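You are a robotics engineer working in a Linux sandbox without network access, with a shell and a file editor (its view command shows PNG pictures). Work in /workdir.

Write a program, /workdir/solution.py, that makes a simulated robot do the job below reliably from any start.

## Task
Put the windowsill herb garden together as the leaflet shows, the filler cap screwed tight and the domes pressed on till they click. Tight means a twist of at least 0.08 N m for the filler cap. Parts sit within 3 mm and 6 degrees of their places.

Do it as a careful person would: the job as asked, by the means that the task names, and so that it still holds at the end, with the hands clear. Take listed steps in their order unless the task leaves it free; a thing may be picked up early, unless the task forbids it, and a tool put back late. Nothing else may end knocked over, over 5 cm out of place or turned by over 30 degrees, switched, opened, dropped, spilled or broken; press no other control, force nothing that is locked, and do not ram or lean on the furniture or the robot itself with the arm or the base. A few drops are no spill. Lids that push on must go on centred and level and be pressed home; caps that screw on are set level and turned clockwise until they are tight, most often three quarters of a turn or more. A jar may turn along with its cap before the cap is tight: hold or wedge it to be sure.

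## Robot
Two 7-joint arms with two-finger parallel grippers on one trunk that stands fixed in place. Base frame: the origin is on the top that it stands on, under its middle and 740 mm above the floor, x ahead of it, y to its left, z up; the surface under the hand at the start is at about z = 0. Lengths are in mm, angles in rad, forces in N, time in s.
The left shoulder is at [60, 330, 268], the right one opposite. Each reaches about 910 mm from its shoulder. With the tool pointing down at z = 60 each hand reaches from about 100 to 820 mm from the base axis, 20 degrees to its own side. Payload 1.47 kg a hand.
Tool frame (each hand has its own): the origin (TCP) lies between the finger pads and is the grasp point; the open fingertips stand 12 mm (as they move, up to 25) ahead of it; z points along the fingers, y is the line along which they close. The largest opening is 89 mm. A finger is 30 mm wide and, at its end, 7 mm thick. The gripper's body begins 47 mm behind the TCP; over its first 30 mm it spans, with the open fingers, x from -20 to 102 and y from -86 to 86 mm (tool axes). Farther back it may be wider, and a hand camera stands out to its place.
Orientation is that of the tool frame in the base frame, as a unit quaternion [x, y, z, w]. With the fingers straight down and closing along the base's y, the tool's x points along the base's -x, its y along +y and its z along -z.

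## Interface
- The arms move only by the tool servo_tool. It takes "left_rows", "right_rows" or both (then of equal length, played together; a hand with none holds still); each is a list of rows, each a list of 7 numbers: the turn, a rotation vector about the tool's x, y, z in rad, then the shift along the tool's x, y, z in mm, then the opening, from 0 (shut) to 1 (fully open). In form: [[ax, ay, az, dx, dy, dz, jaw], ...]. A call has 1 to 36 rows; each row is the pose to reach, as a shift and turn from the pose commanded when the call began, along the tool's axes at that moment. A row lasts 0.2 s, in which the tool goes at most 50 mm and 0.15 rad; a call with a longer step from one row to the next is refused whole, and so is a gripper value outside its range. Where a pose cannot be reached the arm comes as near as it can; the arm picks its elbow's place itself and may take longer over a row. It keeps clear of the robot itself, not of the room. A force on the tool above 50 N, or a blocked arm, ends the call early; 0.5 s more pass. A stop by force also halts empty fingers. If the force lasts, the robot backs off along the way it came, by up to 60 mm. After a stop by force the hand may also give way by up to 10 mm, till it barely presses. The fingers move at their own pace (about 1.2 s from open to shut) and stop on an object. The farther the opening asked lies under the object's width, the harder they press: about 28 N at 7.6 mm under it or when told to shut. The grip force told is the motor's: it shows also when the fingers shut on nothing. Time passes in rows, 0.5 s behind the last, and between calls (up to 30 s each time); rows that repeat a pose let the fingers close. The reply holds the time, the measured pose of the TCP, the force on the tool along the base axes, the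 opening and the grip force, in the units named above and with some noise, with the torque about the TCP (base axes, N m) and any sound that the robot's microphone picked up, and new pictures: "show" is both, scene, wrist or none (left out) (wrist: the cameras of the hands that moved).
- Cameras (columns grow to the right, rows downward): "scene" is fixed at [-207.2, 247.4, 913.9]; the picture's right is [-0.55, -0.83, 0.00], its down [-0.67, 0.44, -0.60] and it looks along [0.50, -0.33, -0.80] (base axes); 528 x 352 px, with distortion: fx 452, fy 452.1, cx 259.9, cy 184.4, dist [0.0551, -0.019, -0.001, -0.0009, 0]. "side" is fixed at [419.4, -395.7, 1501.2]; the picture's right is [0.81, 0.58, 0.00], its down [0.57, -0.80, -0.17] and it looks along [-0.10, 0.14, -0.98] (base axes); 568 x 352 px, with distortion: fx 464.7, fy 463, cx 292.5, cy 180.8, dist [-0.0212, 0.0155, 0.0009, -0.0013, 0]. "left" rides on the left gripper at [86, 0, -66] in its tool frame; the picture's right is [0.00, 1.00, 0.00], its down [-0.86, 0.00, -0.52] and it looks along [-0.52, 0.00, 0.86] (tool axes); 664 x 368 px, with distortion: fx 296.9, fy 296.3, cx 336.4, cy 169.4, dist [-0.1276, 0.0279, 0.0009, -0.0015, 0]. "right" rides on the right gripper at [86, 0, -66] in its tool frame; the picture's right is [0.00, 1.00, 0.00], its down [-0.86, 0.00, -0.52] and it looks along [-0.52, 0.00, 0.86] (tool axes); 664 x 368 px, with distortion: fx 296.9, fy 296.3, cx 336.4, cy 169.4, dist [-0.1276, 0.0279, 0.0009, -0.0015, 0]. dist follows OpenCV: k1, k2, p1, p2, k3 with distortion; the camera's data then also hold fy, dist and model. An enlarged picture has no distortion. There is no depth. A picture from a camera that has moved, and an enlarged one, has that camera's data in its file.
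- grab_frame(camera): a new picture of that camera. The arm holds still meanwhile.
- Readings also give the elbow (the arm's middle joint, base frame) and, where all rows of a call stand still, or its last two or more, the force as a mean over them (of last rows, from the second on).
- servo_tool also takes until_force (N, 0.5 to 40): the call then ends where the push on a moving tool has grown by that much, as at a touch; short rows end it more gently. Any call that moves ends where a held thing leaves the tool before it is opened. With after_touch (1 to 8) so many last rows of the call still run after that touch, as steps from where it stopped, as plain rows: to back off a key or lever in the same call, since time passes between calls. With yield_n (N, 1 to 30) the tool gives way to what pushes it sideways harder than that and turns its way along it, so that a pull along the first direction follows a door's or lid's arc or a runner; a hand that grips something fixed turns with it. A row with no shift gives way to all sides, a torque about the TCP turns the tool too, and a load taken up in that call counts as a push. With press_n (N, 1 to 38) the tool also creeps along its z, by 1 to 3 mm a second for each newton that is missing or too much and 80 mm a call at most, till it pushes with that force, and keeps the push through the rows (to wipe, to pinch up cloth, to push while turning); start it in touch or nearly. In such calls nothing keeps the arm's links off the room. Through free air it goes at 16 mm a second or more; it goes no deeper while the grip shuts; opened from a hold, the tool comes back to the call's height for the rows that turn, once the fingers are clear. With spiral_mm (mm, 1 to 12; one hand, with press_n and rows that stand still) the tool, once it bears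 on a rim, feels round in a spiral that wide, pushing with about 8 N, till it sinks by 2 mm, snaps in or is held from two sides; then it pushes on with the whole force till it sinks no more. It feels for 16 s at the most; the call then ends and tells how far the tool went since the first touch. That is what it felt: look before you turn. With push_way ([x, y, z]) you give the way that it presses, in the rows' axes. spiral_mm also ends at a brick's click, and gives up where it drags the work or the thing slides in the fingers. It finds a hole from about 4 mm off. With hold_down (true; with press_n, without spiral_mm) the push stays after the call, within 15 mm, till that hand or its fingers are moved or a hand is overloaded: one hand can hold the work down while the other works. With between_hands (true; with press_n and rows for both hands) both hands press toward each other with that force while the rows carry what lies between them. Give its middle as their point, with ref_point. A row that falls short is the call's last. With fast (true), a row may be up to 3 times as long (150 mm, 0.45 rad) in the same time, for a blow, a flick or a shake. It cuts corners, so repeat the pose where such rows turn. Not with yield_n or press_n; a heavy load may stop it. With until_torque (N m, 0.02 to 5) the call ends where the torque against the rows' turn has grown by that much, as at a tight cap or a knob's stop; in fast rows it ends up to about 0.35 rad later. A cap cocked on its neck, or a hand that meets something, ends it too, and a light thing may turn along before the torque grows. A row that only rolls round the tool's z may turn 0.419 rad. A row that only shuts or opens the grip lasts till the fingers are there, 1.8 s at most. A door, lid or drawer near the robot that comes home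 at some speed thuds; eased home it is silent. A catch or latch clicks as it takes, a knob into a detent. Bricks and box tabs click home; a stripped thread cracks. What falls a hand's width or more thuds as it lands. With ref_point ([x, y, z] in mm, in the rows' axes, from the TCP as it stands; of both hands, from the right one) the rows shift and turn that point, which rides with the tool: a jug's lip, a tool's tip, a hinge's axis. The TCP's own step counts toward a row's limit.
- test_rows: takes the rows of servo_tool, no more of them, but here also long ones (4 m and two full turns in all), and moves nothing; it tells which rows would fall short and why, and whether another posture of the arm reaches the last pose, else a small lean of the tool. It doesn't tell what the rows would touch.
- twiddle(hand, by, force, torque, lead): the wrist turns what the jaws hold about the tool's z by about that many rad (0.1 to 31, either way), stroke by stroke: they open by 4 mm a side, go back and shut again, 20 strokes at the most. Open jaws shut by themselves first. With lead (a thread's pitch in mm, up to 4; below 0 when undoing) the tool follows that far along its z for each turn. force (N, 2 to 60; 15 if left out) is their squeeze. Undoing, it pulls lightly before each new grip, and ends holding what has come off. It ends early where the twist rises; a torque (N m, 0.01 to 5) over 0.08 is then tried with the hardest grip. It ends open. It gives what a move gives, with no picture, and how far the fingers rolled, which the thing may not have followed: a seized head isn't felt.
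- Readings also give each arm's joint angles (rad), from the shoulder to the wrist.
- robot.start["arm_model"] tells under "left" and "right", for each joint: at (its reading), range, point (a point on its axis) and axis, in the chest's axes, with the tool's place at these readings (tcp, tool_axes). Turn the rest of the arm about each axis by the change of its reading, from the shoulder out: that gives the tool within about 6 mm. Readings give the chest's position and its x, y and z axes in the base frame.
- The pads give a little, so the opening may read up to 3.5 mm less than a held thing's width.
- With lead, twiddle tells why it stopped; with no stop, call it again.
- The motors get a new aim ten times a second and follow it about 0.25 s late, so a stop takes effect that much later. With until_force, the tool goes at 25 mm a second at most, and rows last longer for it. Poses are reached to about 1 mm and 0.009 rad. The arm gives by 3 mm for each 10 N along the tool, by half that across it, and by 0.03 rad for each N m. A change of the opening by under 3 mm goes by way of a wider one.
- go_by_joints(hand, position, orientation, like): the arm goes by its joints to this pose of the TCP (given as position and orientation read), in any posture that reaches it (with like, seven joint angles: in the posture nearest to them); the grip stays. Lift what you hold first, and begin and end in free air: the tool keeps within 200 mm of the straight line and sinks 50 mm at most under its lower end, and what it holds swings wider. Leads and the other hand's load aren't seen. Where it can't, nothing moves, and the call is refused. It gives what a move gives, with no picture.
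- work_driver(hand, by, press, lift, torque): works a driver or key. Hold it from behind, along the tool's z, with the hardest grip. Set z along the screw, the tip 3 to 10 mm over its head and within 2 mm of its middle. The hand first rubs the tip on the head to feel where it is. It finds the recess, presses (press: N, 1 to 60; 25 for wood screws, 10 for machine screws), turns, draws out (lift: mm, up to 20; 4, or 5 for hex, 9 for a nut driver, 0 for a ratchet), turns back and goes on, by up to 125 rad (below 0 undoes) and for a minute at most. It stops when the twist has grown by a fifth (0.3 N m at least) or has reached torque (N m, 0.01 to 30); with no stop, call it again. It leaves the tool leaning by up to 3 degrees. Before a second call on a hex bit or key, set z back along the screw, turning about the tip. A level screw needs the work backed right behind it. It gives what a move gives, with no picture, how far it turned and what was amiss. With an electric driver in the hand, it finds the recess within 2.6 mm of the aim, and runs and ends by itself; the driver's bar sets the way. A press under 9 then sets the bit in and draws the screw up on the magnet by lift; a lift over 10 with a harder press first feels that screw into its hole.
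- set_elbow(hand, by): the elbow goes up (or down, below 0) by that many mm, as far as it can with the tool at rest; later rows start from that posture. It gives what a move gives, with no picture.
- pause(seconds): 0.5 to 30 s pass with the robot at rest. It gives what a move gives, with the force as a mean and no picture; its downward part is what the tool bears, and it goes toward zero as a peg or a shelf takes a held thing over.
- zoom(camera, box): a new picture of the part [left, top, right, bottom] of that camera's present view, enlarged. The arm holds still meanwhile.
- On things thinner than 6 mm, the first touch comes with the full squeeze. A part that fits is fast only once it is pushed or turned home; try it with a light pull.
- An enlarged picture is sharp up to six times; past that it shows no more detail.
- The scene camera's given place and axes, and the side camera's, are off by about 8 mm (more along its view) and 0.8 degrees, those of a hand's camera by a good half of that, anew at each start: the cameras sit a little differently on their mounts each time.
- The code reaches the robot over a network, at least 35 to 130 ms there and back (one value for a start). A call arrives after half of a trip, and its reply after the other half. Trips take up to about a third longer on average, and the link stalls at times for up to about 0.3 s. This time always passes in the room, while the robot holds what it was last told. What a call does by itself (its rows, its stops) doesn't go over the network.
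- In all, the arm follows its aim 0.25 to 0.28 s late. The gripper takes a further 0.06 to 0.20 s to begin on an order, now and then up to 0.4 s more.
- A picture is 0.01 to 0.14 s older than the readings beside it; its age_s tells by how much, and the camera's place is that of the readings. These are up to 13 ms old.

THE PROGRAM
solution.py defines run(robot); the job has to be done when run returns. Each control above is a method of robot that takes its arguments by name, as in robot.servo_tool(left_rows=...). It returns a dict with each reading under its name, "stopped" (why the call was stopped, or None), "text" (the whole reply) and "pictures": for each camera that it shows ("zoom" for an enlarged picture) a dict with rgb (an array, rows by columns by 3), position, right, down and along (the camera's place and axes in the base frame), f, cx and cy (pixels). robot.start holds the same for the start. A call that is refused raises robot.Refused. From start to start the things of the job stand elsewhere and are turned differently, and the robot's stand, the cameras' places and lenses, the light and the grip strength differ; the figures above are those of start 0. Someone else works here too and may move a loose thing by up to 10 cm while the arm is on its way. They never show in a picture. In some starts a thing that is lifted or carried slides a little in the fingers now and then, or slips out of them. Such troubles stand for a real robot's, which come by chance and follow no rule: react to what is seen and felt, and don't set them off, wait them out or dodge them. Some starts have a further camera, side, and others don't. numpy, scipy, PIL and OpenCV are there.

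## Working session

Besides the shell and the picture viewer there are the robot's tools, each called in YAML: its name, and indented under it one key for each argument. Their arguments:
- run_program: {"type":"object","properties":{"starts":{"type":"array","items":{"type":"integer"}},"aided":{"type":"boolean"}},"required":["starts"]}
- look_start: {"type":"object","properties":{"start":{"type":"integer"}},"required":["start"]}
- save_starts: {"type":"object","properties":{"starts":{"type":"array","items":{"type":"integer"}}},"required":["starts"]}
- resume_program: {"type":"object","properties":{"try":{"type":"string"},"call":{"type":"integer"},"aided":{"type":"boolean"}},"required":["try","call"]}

Start 0 reads:
time: 0.0
left_position: [459.1, 58.5, 351.3]
left_orientation: [-0.001, 1.0, 0.001, 0.001]
left_force: [-1.1, 0.5, -0.8]
left_torque: [0.04, 0.0, -0.01]
left_finger_gap: 88.8
left_grasp_force: 0.1
left_joint angles: [0.504, 0.017, 0.094, 1.669, -0.003, 1.456, -2.541]
left_elbow: [107.4, 299.9, 557.9]
right_position: [427.2, -369.7, 287.3]
right_orientation: [0.0, 1.0, 0.0, 0.0]
right_force: [0.4, 0.7, -0.3]
right_torque: [0.02, 0.0, 0.03]
right_finger_gap: 88.8
right_grasp_force: 0.1
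right_joint angles: [-0.995, -0.52, 0.721, 2.224, 0.344, 1.339, 2.716]
right_elbow: [28.2, -219.7, 543.3]
chest position: [-0.1, 0.2, 268.2]
chest axes: [[1.0, 0.0, 0.0], [0.0, 1.0, 0.0], [0.0, 0.0, 1.0]]
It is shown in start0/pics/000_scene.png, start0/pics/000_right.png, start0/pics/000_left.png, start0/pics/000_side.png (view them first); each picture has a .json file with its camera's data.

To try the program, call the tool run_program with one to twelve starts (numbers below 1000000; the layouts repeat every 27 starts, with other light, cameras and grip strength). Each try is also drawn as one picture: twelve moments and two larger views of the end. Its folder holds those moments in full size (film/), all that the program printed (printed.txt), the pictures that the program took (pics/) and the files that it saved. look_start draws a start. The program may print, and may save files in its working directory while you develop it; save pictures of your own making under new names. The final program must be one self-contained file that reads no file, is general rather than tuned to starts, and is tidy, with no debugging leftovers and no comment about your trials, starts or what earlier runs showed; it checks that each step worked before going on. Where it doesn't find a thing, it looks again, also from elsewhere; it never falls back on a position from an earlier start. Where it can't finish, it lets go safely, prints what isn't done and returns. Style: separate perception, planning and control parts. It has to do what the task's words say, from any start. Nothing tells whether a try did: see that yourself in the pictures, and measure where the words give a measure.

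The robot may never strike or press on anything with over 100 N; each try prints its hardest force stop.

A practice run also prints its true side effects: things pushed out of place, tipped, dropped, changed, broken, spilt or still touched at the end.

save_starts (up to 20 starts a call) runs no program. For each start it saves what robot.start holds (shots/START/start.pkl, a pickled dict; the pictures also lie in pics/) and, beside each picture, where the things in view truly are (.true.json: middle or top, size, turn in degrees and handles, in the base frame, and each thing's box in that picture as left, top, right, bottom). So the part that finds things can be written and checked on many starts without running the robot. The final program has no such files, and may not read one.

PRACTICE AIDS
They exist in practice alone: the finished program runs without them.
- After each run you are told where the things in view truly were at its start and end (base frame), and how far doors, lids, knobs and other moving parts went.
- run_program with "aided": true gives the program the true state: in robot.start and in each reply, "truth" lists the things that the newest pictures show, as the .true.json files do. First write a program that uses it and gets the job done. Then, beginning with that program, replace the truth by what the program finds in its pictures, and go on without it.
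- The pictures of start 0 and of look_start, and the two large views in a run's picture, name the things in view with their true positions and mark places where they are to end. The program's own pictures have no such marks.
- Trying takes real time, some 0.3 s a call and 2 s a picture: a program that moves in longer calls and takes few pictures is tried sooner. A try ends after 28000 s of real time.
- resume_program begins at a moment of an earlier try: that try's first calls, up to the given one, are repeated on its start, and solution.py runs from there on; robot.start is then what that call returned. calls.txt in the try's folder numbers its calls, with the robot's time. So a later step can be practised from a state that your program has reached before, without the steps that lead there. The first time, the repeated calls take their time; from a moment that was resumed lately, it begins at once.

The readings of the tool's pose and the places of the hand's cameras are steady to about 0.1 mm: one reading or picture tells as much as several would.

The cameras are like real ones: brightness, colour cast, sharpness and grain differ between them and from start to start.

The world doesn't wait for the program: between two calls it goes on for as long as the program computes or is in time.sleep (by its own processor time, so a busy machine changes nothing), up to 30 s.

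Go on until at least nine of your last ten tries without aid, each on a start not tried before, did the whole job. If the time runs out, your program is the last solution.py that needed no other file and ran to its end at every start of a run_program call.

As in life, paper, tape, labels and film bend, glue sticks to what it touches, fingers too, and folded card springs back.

```bash
cd /workdir; ls -laR . | head -60; for f in start0/pics/*.json; do echo $f; cat $f; echo; done; nproc; free -g; python3 -V; pip list 2>/dev/null
```

```text
.:
total 16
drwxr-xr-x  4 agent agent 4096 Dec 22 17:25 .
drwxr-xr-x 22 root  root  4096 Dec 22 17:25 ..
drwxr-xr-x  2 agent agent 4096 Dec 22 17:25 pics
drwxr-xr-x  3 agent agent 4096 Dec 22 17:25 start0

./pics:
total 8
drwxr-xr-x 2 agent agent 4096 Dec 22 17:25 .
drwxr-xr-x 4 agent agent 4096 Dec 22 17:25 ..

./start0:
total 12
drwxr-xr-x 3 agent agent 4096 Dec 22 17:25 .
drwxr-xr-x 4 agent agent 4096 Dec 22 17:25 ..
drwxr-xr-x 2 agent agent 4096 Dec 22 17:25 pics

./start0/pics:
total 1192
drwxr-xr-x 2 agent agent   4096 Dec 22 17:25 .
drwxr-xr-x 3 agent agent   4096 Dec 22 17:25 ..
-rw-r--r-- 1 agent agent    269 Jan  1  1970 000_left.json
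-rw-r--r-- 1 agent agent 304906 Jan  1  1970 000_left.png
-rw-r--r-- 1 agent agent    271 Jan  1  1970 000_right.json
-rw-r--r-- 1 agent agent 294440 Jan  1  1970 000_right.png
-rw-r--r-- 1 agent agent    274 Jan  1  1970 000_scene.json
-rw-r--r-- 1 agent agent 289920 Jan  1  1970 000_scene.png
-rw-r--r-- 1 agent agent    274 Jan  1  1970 000_side.json
-rw-r--r-- 1 agent agent 302402 Jan  1  1970 000_side.png
start0/pics/000_left.json
{"position": [371.5, 58.4, 418.6], "right": [-0.001, 1.0, 0.0013], "down": [0.8551, 0.0002, 0.5185], "along": [0.5185, 0.0015, -0.8551], "f": 296.9, "cx": 336.4, "cy": 169.4, "fy": 296.3, "dist": [-0.1276, 0.0279, 0.0009, -0.0015, 0], "model": "radial", "age_s": 0.055}
start0/pics/000_right.json
{"position": [340.7, -369.0, 354.7], "right": [0.0002, 1.0, 0.0004], "down": [0.8561, -0.0004, 0.5168], "along": [0.5168, 0.0002, -0.8561], "f": 296.9, "cx": 336.4, "cy": 169.4, "fy": 296.3, "dist": [-0.1276, 0.0279, 0.0009, -0.0015, 0], "model": "radial", "age_s": 0.05}
start0/pics/000_scene.json
{"position": [-207.2, 247.4, 913.9], "right": [-0.5546, -0.8321, 0.0], "down": [-0.6661, 0.444, -0.5993], "along": [0.4987, -0.3324, -0.8005], "f": 452.0, "cx": 259.9, "cy": 184.4, "fy": 452.1, "dist": [0.0551, -0.019, -0.001, -0.0009, 0], "model": "radial", "age_s": 0.115}
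start0/pics/000_side.json
{"position": [419.4, -395.7, 1501.2], "right": [0.8138, 0.5811, 0.0], "down": [0.5724, -0.8016, -0.1726], "along": [-0.1003, 0.1404, -0.985], "f": 464.7, "cx": 292.5, "cy": 180.8, "fy": 463.0, "dist": [-0.0212, 0.0155, 0.0009, -0.0013, 0], "model": "radial", "age_s": 0.094}
2
               total        used        free      shared  buff/cache   available
Mem:               3           0           3           0           0           3
Swap:              0           0           0
Python 3.13.15
```

View /workdir/start0/pics/000_scene.png

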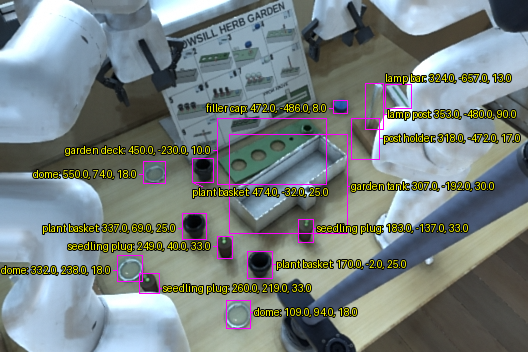

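View /workdir/start0/pics/000_right.png

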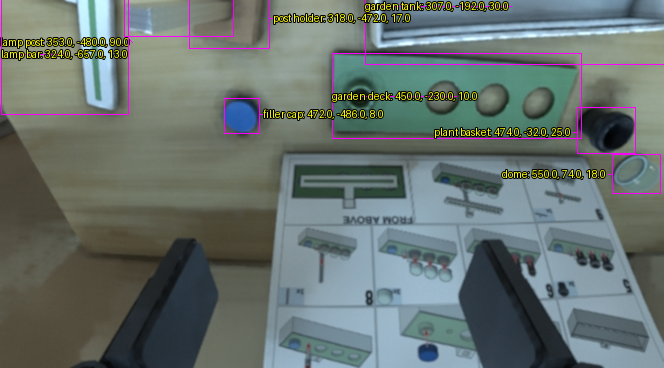

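View /workdir/start0/pics/000_left.png

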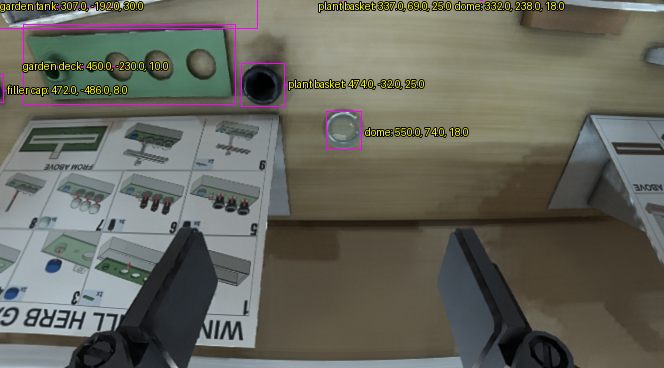

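View /workdir/start0/pics/000_side.png

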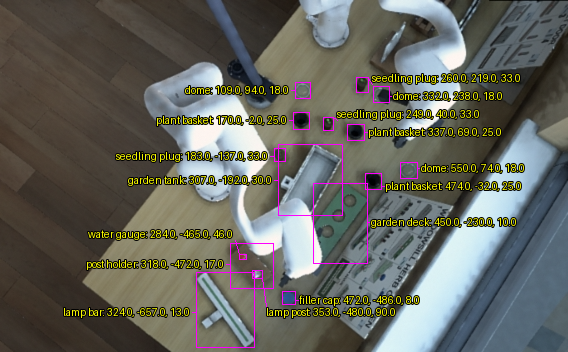

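save_starts:
  starts: [0,1,2,3,4,5,6,7,8,9,10,11,12,13,14,15,16,17,18,19]

```text
shots/0: start.pkl, pics/000_scene.true.json, pics/000_right.true.json, pics/000_left.true.json, pics/000_side.true.json
shots/1: start.pkl, pics/000_scene.true.json, pics/000_right.true.json, pics/000_left.true.json, pics/000_side.true.json
shots/2: start.pkl, pics/000_scene.true.json, pics/000_right.true.json, pics/000_left.true.json, pics/000_side.true.json
shots/3: start.pkl, pics/000_scene.true.json, pics/000_right.true.json, pics/000_left.true.json, pics/000_side.true.json
shots/4: start.pkl, pics/000_scene.true.json, pics/000_right.true.json, pics/000_left.true.json, pics/000_side.true.json
shots/5: start.pkl, pics/000_scene.true.json, pics/000_right.true.json, pics/000_left.true.json, pics/000_side.true.json
shots/6: start.pkl, pics/000_scene.true.json, pics/000_right.true.json, pics/000_left.true.json, pics/000_side.true.json
shots/7: start.pkl, pics/000_scene.true.json, pics/000_right.true.json, pics/000_left.true.json, pics/000_side.true.json
shots/8: start.pkl, pics/000_scene.true.json, pics/000_right.true.json, pics/000_left.true.json, pics/000_side.true.json
shots/9: start.pkl, pics/000_scene.true.json, pics/000_right.true.json, pics/000_left.true.json, pics/000_side.true.json
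shots/10: start.pkl, pics/000_scene.true.json, pics/000_right.true.json, pics/000_left.true.json, pics/000_side.true.json
shots/11: start.pkl, pics/000_scene.true.json, pics/000_right.true.json, pics/000_left.true.json, pics/000_side.true.json
shots/12: start.pkl, pics/000_scene.true.json, pics/000_right.true.json, pics/000_left.true.json, pics/000_side.true.json
shots/13: start.pkl, pics/000_scene.true.json, pics/000_right.true.json, pics/000_left.true.json, pics/000_side.true.json
shots/14: start.pkl, pics/000_scene.true.json, pics/000_right.true.json, pics/000_left.true.json, pics/000_side.true.json
shots/15: start.pkl, pics/000_scene.true.json, pics/000_right.true.json, pics/000_left.true.json, pics/000_side.true.json
shots/16: start.pkl, pics/000_scene.true.json, pics/000_right.true.json, pics/000_left.true.json, pics/000_side.true.json
shots/17: start.pkl, pics/000_scene.true.json, pics/000_right.true.json, pics/000_left.true.json, pics/000_side.true.json
shots/18: start.pkl, pics/000_scene.true.json, pics/000_right.true.json, pics/000_left.true.json, pics/000_side.true.json
shots/19: start.pkl, pics/000_scene.true.json, pics/000_right.true.json, pics/000_left.true.json, pics/000_side.true.json
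```

```bash
cd /workdir; cat > solution.py <<'E'
import numpy as np
from PIL import Image
def run(robot):
    s=robot.start
    print({k:(v if k not in('pictures',) else list(v)) for k,v in s.items()})
    r=robot.zoom(camera='scene',box=[150,0,330,140])
    print(r['text'])
    r=robot.zoom(camera='scene',box=[160,20,250,90])
    r=robot.zoom(camera='scene',box=[230,10,320,80])
    r=robot.zoom(camera='scene',box=[170,70,260,140])
    r=robot.zoom(camera='scene',box=[230,55,320,125])
    r=robot.zoom(camera='right',box=[260,150,664,368])
    r=robot.zoom(camera='left',box=[0,100,300,368])
    r=robot.zoom(camera='left',box=[520,80,664,300])
    r=robot.zoom(camera='side',box=[180,220,320,352])
    r=robot.zoom(camera='side',box=[260,130,400,270])
    r=robot.zoom(camera='side',box=[440,0,568,140])
    print({k:(v if k!='rgb' else v.shape) for k,v in r['pictures']['zoom'].items()})
E
```

```text
(no output)
```

run_program:
  starts: [0]
  aided: true

```text
start 0: the program ran to its end; ended at 1 s after 11 calls; force stops 0; side effects: none; picture: runs/002_start0/film.png
truly, at the start (base frame, mm): garden tank middle [307.0, -192.0, 30.0], turned 96.0 degrees; garden deck middle [450.0, -230.0, 10.0], turned -91.0 degrees; plant basket middle [337.0, 69.0, 25.0], turned -50.0 degrees; seedling plug middle [249.0, 40.0, 33.0], turned 153.0 degrees; plant basket middle [474.0, -32.0, 25.0], turned 167.0 degrees; seedling plug middle [183.0, -137.0, 33.0], turned -44.0 degrees; plant basket middle [170.0, -2.0, 25.0], turned -63.0 degrees; seedling plug middle [260.0, 219.0, 33.0], turned 7.0 degrees; water gauge middle [284.0, -465.0, 46.0], turned -102.0 degrees; lamp post middle [353.0, -480.0, 90.0], turned -102.0 degrees; lamp bar middle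 [324.0, -657.0, 13.0], turned 163.0 degrees; filler cap middle [472.0, -486.0, 8.0], turned 115.0 degrees; dome middle [550.0, 74.0, 18.0], turned -12.0 degrees; dome middle [109.0, 94.0, 18.0], turned -134.0 degrees; dome middle [332.0, 238.0, 18.0], turned -48.0 degrees; post holder middle [318.0, -472.0, 17.0], turned -102.0 degrees
truly, at the end (base frame, mm): garden tank middle [307.0, -192.0, 30.0], turned 96.0 degrees; garden deck middle [450.0, -230.0, 10.0], turned -91.0 degrees; plant basket middle [337.0, 69.0, 25.0], turned -50.0 degrees; seedling plug middle [249.0, 40.0, 33.0], turned 153.0 degrees; plant basket middle [474.0, -32.0, 25.0], turned 167.0 degrees; seedling plug middle [183.0, -137.0, 33.0], turned -44.0 degrees; plant basket middle [170.0, -2.0, 25.0], turned -63.0 degrees; seedling plug middle [260.0, 219.0, 33.0], turned 7.0 degrees; water gauge middle [284.0, -465.0, 46.0], turned -102.0 degrees; lamp post middle [353.0, -480.0, 90.0], turned -102.0 degrees; lamp bar middle [324.0, -657.0, 13.0], turned 163.0 degrees; filler cap middle [472.0, -486.0, 8.0], turned 115.0 degrees; dome middle [550.0, 74.0, 18.0], turned -12.0 degrees; dome middle [109.0, 94.0, 18.0], turned -134.0 degrees; dome middle [332.0, 238.0, 18.0], turned -48.0 degrees; post holder middle [318.0, -472.0, 17.0], turned -102.0 degrees
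[39.0, 39.0, 16.0], 'yaw': 115.0, 'tilt': 0, 'foot_top_z': [0.0, 16.0]}, {'name': 'dome', 'centre': [550.0, 74.0, 18.0], 'size': [51.0, 48.0, 36.0], 'yaw': -12.0, 'tilt': 0, 'foot_top_z': [0.0, 37.0]}, {'name': 'dome', 'centre': [109.0, 94.0, 18.0], 'size': [51.0, 48.0, 36.0], 'yaw': -134.0, 'tilt': 0, 'foot_top_z': [0.0, 37.0]}, {'name': 'dome', 'centre': [332.0, 238.0, 18.0], 'size': [51.0, 48.0, 36.0], 'yaw': -48.0, 'tilt': 0, 'foot_top_z': [0.0, 37.0]}, {'name': 'post holder', 'centre': [318.0, -472.0, 17.0], 'size': [60.0, 130.0, 33.0], 'yaw': -102.0, 'tilt': 0, 'foot_top_z': [0.0, 33.0]}], 'pictures': ['scene', 'right', 'left', 'side'], 'arm_model': {'left': {'at': [0.5044, 0.01693, 0.09477, 1.66819, -0.00349, 1.45595, -2.54085], 'range': [[-3.05433, 3.05433], [-2.02458, 2.05949], [-3.05433, 3.05433], [-0.05236, 3.15905], [-3.05433, 3.05433], [-1.65806, 3.10669], [-3.05433, 3.05433]], 'point': [[60.0, 330.0, 0.0], [60.0, 330.0, 0.0], [64.3, 327.6, 293.0], [107.7, 298.0, 292.1], [396.0, 101.2, 330.1], [396.0, 101.2, 330.1], [458.9, 58.4, 233.1]], 'axis': [[0.0, 0.0, -1.0], [0.4833, 0.8754, 0.0], [-0.0148, 0.0082, -0.9999], [0.5639, 0.8258, -0.0016], [-0.8203, 0.5604, 0.114], [0.5643, 0.8256, 0.0018], [-0.0015, -0.0012, 1.0]], 'slides': [False, False, False, False, False, False, False], 'tcp': [459.1, 58.6, 83.3], 'tool_axes': [[-1.0, -0.0013, -0.0015], [-0.0013, 1.0, 0.0012], [0.0015, 0.0012, -1.0]]}, 'right': {'at': [-0.99431, -0.52046, 0.72047, 2.22303, 0.34366, 1.33919, 2.71608], 'range': [[-3.05433, 3.05433], [-2.02458, 2.05949], [-3.05433, 3.05433], [-0.05236, 3.15905], [-3.05433, 3.05433], [-1.65806, 3.10669], [-3.05433, 3.05433]], 'point': [[60.0, -330.0, 0.0], [60.0, -330.0, 0.0], [-19.4, -207.8, 254.2], [28.3, -217.7, 273.9], [358.0, -338.4, 266.3], [358.0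, -338.4, 266.3], [427.2, -369.7, 169.3]], 'axis': [[0.0, 0.0, 1.0], [0.8384, 0.545, 0.0], [-0.2711, 0.417, 0.8676], [0.3181, 0.8895, -0.3281], [0.8866, -0.4017, -0.2295], [0.4127, 0.9109, -0.0001], [0.0, -0.0001, -1.0]], 'slides': [False, False, False, False, False, False, False], 'tcp': [427.2, -369.7, 19.5], 'tool_axes': [[-1.0, -0.0001, 0.0], [-0.0001, 1.0, -0.0001], [0.0, -0.0001, -1.0]]}}}
2.56 times; it has an f, cx and cy of its own
{'position': array([ 419.4, -395.7, 1501.2]), 'right': array([0.8138, 0.5811, 0.    ]), 'down': array([ 0.5724, -0.8016, -0.1726]), 'along': array([-0.1003,  0.1404, -0.985 ]), 'f': 1150.6, 'cx': -165.0, 'cy': 452.8, 'age_s': 0.101, 'rgb': (351, 568, 3)}
```

```bash
cd /workdir; ls -R runs | head -60; cat runs/002_start0/printed.txt | cut -c1-6000; cat runs/002_start0/calls.txt; cat shots/0/pics/000_side.true.json; python3 -c "
import numpy,scipy,cv2,PIL;print(numpy.__version__,scipy.__version__,cv2.__version__,PIL.__version__)
import importlib
for m in ['torch','sklearn','skimage','matplotlib','numba','mujoco','jax']:
    try: importlib.import_module(m); print(m,'yes')
    except Exception as e: print(m,'no')
"; which gcc g++ cc
```

```text
runs:
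002_start0

runs/002_start0:
calls.txt
film
film.png
pics
printed.txt
solution.py

runs/002_start0/film:
00_0s.png
01_0s.png
02_0s.png
03_0s.png
04_0s.png
05_0s.png
06_1s.png
07_1s.png
08_1s.png
09_1s.png
10_1s.png
11_1s.png

runs/002_start0/pics:
000_left.json
000_left.png
000_right.json
000_right.png
000_scene.json
000_scene.png
000_side.json
000_side.png
001_zoom.json
001_zoom.png
002_zoom.json
002_zoom.png
003_zoom.json
003_zoom.png
004_zoom.json
004_zoom.png
005_zoom.json
005_zoom.png
006_zoom.json
006_zoom.png
007_zoom.json
007_zoom.png
008_zoom.json
008_zoom.png
009_zoom.json
009_zoom.png
010_zoom.json
010_zoom.png
011_zoom.json
011_zoom.png
{'stopped': None, 'text': 'time: 0.0\nleft_position: [459.1, 58.5, 351.3]\nleft_orientation: [-0.001, 1.0, 0.001, 0.001]\nleft_force: [-1.1, 0.5, -0.8]\nleft_torque: [0.04, 0.0, -0.01]\nleft_finger_gap: 88.8\nleft_grasp_force: 0.1\nleft_joint angles: [0.504, 0.017, 0.094, 1.669, -0.003, 1.456, -2.541]\nleft_elbow: [107.4, 299.9, 557.9]\nright_position: [427.2, -369.7, 287.3]\nright_orientation: [0.0, 1.0, 0.0, 0.0]\nright_force: [0.4, 0.7, -0.3]\nright_torque: [0.02, 0.0, 0.03]\nright_finger_gap: 88.8\nright_grasp_force: 0.1\nright_joint angles: [-0.995, -0.52, 0.721, 2.224, 0.344, 1.339, 2.716]\nright_elbow: [28.2, -219.7, 543.3]\nchest position: [-0.1, 0.2, 268.2]\nchest axes: [[1.0, 0.0, 0.0], [0.0, 1.0, 0.0], [0.0, 0.0, 1.0]]', 'time': 0.0, 'left_position': [459.1, 58.5, 351.3], 'left_orientation': [-0.001, 1.0, 0.001, 0.001], 'left_force': [-1.1, 0.5, -0.8], 'left_torque': [0.04, 0.0, -0.01], 'left_finger_gap': 88.8, 'left_grasp_force': 0.1, 'left_joint angles': [0.504, 0.017, 0.094, 1.669, -0.003, 1.456, -2.541], 'left_elbow': [107.4, 299.9, 557.9], 'right_position': [427.2, -369.7, 287.3], 'right_orientation': [0.0, 1.0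, 0.0, 0.0], 'right_force': [0.4, 0.7, -0.3], 'right_torque': [0.02, 0.0, 0.03], 'right_finger_gap': 88.8, 'right_grasp_force': 0.1, 'right_joint angles': [-0.995, -0.52, 0.721, 2.224, 0.344, 1.339, 2.716], 'right_elbow': [28.2, -219.7, 543.3], 'chest position': [-0.1, 0.2, 268.2], 'chest axes': [[1.0, 0.0, 0.0], [0.0, 1.0, 0.0], [0.0, 0.0, 1.0]], 'truth': [{'name': 'garden tank', 'centre': [307.0, -192.0, 30.0], 'size': [300.0, 128.0, 60.0], 'yaw': 96.0, 'tilt': 0, 'foot_top_z': [0.0, 60.0]}, {'name': 'garden deck', 'centre': [450.0, -230.0, 10.0], 'size': [291.0, 91.0, 20.0], 'yaw': -91.0, 'tilt': 0, 'foot_top_z': [0.0, 20.0]}, {'name': 'plant basket', 'centre': [337.0, 69.0, 25.0], 'size': [52.0, 49.0, 49.0], 'yaw': -50.0, 'tilt': 0, 'foot_top_z': [0.0, 49.0]}, {'name': 'seedling plug', 'centre': [249.0, 40.0, 33.0], 'size': [34.0, 34.0, 66.0], 'yaw': 153.0, 'tilt': 0, 'foot_top_z': [0.0, 66.0]}, {'name': 'plant basket', 'centre': [474.0, -32.0, 25.0], 'size': [52.0, 49.0, 49.0], 'yaw': 167.0, 'tilt': 0, 'foot_top_z': [0.0, 49.0]}, {'name': 'seedling plug', 'centre': [183.0, -137.0, 33.0], 'size': [34.0, 34.0, 66.0], 'yaw': -44.0, 'tilt': 0, 'foot_top_z': [0.0, 66.0]}, {'name': 'plant basket', 'centre': [170.0, -2.0, 25.0], 'size': [52.0, 49.0, 49.0], 'yaw': -63.0, 'tilt': 0, 'foot_top_z': [0.0, 49.0]}, {'name': 'seedling plug', 'centre': [260.0, 219.0, 33.0], 'size': [34.0, 34.0, 66.0], 'yaw': 7.0, 'tilt': 0, 'foot_top_z': [0.0, 66.0]}, {'name': 'water gauge', 'centre': [284.0, -465.0, 46.0], 'size': [18.0, 18.0, 81.0], 'yaw': -102.0, 'tilt': 0, 'foot_top_z': [5.0, 86.0]}, {'name': 'lamp post', 'centre': [353.0, -480.0, 90.0], 'size': [14.0, 14.0, 170.0], 'yaw': -102.0, 'tilt': 0, 'foot_top_z': [5.0, 175.0]}, {'name': 'lamp bar', 'centre': [324.0, -657.0, 13.0], 'size':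 [260.0, 94.0, 26.0], 'yaw': 163.0, 'tilt': 0, 'foot_top_z': [0.0, 26.0]}, {'name': 'filler cap', 'centre': [472.0, -486.0, 8.0], 'size': [39.0, 39.0, 16.0], 'yaw': 115.0, 'tilt': 0, 'foot_top_z': [0.0, 16.0]}, {'name': 'dome', 'centre': [550.0, 74.0, 18.0], 'size': [51.0, 48.0, 36.0], 'yaw': -12.0, 'tilt': 0, 'foot_top_z': [0.0, 37.0]}, {'name': 'dome', 'centre': [109.0, 94.0, 18.0], 'size': [51.0, 48.0, 36.0], 'yaw': -134.0, 'tilt': 0, 'foot_top_z': [0.0, 37.0]}, {'name': 'dome', 'centre': [332.0, 238.0, 18.0], 'size': [51.0, 48.0, 36.0], 'yaw': -48.0, 'tilt': 0, 'foot_top_z': [0.0, 37.0]}, {'name': 'post holder', 'centre': [318.0, -472.0, 17.0], 'size': [60.0, 130.0, 33.0], 'yaw': -102.0, 'tilt': 0, 'foot_top_z': [0.0, 33.0]}], 'pictures': ['scene', 'right', 'left', 'side'], 'arm_model': {'left': {'at': [0.5044, 0.01693, 0.09477, 1.66819, -0.00349, 1.45595, -2.54085], 'range': [[-3.05433, 3.05433], [-2.02458, 2.05949], [-3.05433, 3.05433], [-0.05236, 3.15905], [-3.05433, 3.05433], [-1.65806, 3.10669], [-3.05433, 3.05433]], 'point': [[60.0, 330.0, 0.0], [60.0, 330.0, 0.0], [64.3, 327.6, 293.0], [107.7, 298.0, 292.1], [396.0, 101.2, 330.1], [396.0, 101.2, 330.1], [458.9, 58.4, 233.1]], 'axis': [[0.0, 0.0, -1.0], [0.4833, 0.8754, 0.0], [-0.0148, 0.0082, -0.9999], [0.5639, 0.8258, -0.0016], [-0.8203, 0.5604, 0.114], [0.5643, 0.8256, 0.0018], [-0.0015, -0.0012, 1.0]], 'slides': [False, False, False, False, False, False, False], 'tcp': [459.1, 58.6, 83.3], 'tool_axes': [[-1.0, -0.0013, -0.0015], [-0.0013, 1.0, 0.0012], [0.0015, 0.0012, -1.0]]}, 'right': {'at': [-0.99431, -0.52046, 0.72047, 2.22303, 0.34366, 1.33919, 2.71608], 'range': [[-3.05433, 3.05433], [-2.02458, 2.05949], [-3.05433, 3.05433], [-0.05236, 3.15905], [-3.05433, 3.05433], [-1.65806, 3.10669], [-3.05433, 3.05433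]], 'point': [[60.0, -330.0, 0.0], [60.0, -330.0, 0.0], [-19.4, -207.8, 254.2], [28.3, -217.7, 273.9], [358.0, -338.4, 266.3], [358.0, -338.4, 266.3], [427.2, -369.7, 169.3]], 'axis': [[0.0, 0.0, 1.0], [0.8384, 0.545, 0.0], [-0.2711, 0.417, 0.8676], [0.3181, 0.8895, -0.3281], [0.8866, -0.4017, -0.2295], [0.4127, 0.9109, -0.0001], [0.0, -0.0001, -1.0]], 'slides': [False, False, False, False, False, False, False], 'tcp': [427.2, -369.7, 19.5], 'tool_axes': [[-1.0, -0.0001, 0.0], [-0.0001, 1.0, -0.0001], [0.0, -0.0001, -1.0]]}}}
2.56 times; it has an f, cx and cy of its own
{'position': array([ 419.4, -395.7, 1501.2]), 'right': array([0.8138, 0.5811, 0.    ]), 'down': array([ 0.5724, -0.8016, -0.1726]), 'along': array([-0.1003,  0.1404, -0.985 ]), 'f': 1150.6, 'cx': -165.0, 'cy': 452.8, 'age_s': 0.101, 'rgb': (351, 568, 3)}
1 0.1 s zoom
2 0.2 s zoom
3 0.3 s zoom
4 0.4 s zoom
5 0.5 s zoom
6 0.6 s zoom
7 0.6 s zoom
8 0.7 s zoom
9 0.8 s zoom
10 0.9 s zoom
11 1.0 s zoom
{"time_s": 0.0, "things": [{"name": "garden tank", "centre": [307.0, -192.0, 30.0], "size": [300.0, 128.0, 60.0], "yaw": 96.0, "tilt": 0, "foot_top_z": [0.0, 60.0], "box": [278, 144, 342, 215]}, {"name": "garden deck", "centre": [450.0, -230.0, 10.0], "size": [291.0, 91.0, 20.0], "yaw": -91.0, "tilt": 0, "foot_top_z": [0.0, 20.0], "box": [313, 183, 367, 263]}, {"name": "plant basket", "centre": [337.0, 69.0, 25.0], "size": [52.0, 49.0, 49.0], "yaw": -50.0, "tilt": 0, "foot_top_z": [0.0, 49.0], "box": [347, 124, 364, 140]}, {"name": "seedling plug", "centre": [249.0, 40.0, 33.0], "size": [34.0, 34.0, 66.0], "yaw": 153.0, "tilt": 0, "foot_top_z": [0.0, 66.0], "box": [323, 117, 333, 130]}, {"name": "plant basket", "centre": [474.0, -32.0, 25.0], "size": [52.0, 49.0, 49.0], "yaw": 167.0, "tilt": 0, "foot_top_z": [0.0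, 49.0], "box": [365, 173, 381, 189]}, {"name": "seedling plug", "centre": [183.0, -137.0, 33.0], "size": [34.0, 34.0, 66.0], "yaw": -44.0, "tilt": 0, "foot_top_z": [0.0, 66.0], "box": [274, 148, 285, 161]}, {"name": "plant basket", "centre": [170.0, -2.0, 25.0], "size": [52.0, 49.0, 49.0], "yaw": -63.0, "tilt": 0, "foot_top_z": [0.0, 49.0], "box": [293, 112, 309, 129]}, {"name": "seedling plug", "centre": [260.0, 219.0, 33.0], "size": [34.0, 34.0, 66.0], "yaw": 7.0, "tilt": 0, "foot_top_z": [0.0, 66.0], "box": [356, 77, 368, 92]}, {"name": "water gauge", "centre": [284.0, -465.0, 46.0], "size": [18.0, 18.0, 81.0], "yaw": -102.0, "tilt": 0, "foot_top_z": [5.0, 86.0], "box": [239, 254, 246, 259]}, {"name": "lamp post", "centre": [353.0, -480.0, 90.0], "size": [14.0, 14.0, 170.0], "yaw": -102.0, "tilt": 0, "foot_top_z": [5.0, 175.0], "box": [252, 270, 262, 278]}, {"name": "lamp bar", "centre": [324.0, -657.0, 13.0], "size": [260.0, 94.0, 26.0], "yaw": 163.0, "tilt": 0, "foot_top_z": [0.0, 26.0], "box": [196, 272, 254, 347]}, {"name": "filler cap", "centre": [472.0, -486.0, 8.0], "size": [39.0, 39.0, 16.0], "yaw": 115.0, "tilt": 0, "foot_top_z": [0.0, 16.0], "box": [282, 291, 295, 304]}, {"name": "dome", "centre": [550.0, 74.0, 18.0], "size": [51.0, 48.0, 36.0], "yaw": -12.0, "tilt": 0, "foot_top_z": [0.0, 37.0], "box": [400, 162, 417, 178]}, {"name": "dome", "centre": [109.0, 94.0, 18.0], "size": [51.0, 48.0, 36.0], "yaw": -134.0, "tilt": 0, "foot_top_z": [0.0, 37.0], "box": [295, 82, 310, 98]}, {"name": "dome", "centre": [332.0, 238.0, 18.0], "size": [51.0, 48.0, 36.0], "yaw": -48.0, "tilt": 0, "foot_top_z": [0.0, 37.0], "box": [373, 86, 389, 102]}, {"name": "post holder", "centre": [318.0, -472.0, 17.0], "size": [60.0, 130.0, 33.0], "yaw": -102.0, "tilt": 0, "foot_top_z":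 [0.0, 33.0], "box": [230, 243, 273, 288]}]}2.3.5 1.16.1 4.12.0 12.3.0
torch no
sklearn no
skimage no
matplotlib no
numba no
mujoco yes
jax nowhich: no gcc in (/usr/local/sbin:/usr/local/bin:/usr/sbin:/usr/bin:/sbin:/bin)
which: no g++ in (/usr/local/sbin:/usr/local/bin:/usr/sbin:/usr/bin:/sbin:/bin)
which: no cc in (/usr/local/sbin:/usr/local/bin:/usr/sbin:/usr/bin:/sbin:/bin)
```

```bash
cd /workdir; mkdir -p tools tmp; cat > tools/mont.py <<'E'
import sys
from PIL import Image, ImageDraw
def mont(files,out,cols=2,scale=1.0,label=True):
    ims=[Image.open(f).convert('RGB') for f in files]
    ims=[i.resize((int(i.width*scale),int(i.height*scale)),Image.LANCZOS) for i in ims]
    w=max(i.width for i in ims);h=max(i.height for i in ims)
    rows=(len(ims)+cols-1)//cols
    M=Image.new('RGB',(w*cols,h*rows))
    for k,i in enumerate(ims):
        if label: ImageDraw.Draw(i).text((2,2),'/'.join(files[k].split('/')[-3::2]),fill=(255,255,0))
        M.paste(i,((k%cols)*w,(k//cols)*h))
    M.save(out)
if __name__=='__main__':
    mont(sys.argv[4:],sys.argv[1],int(sys.argv[2]),float(sys.argv[3]))
E
python3 tools/mont.py tmp/a.png 2 1.5 runs/002_start0/pics/00[2-5]_zoom.png; python3 tools/mont.py tmp/b.png 3 1.2 runs/002_start0/pics/00[16789]_zoom.png runs/002_start0/pics/010_zoom.png
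```

```text
(no output)
```

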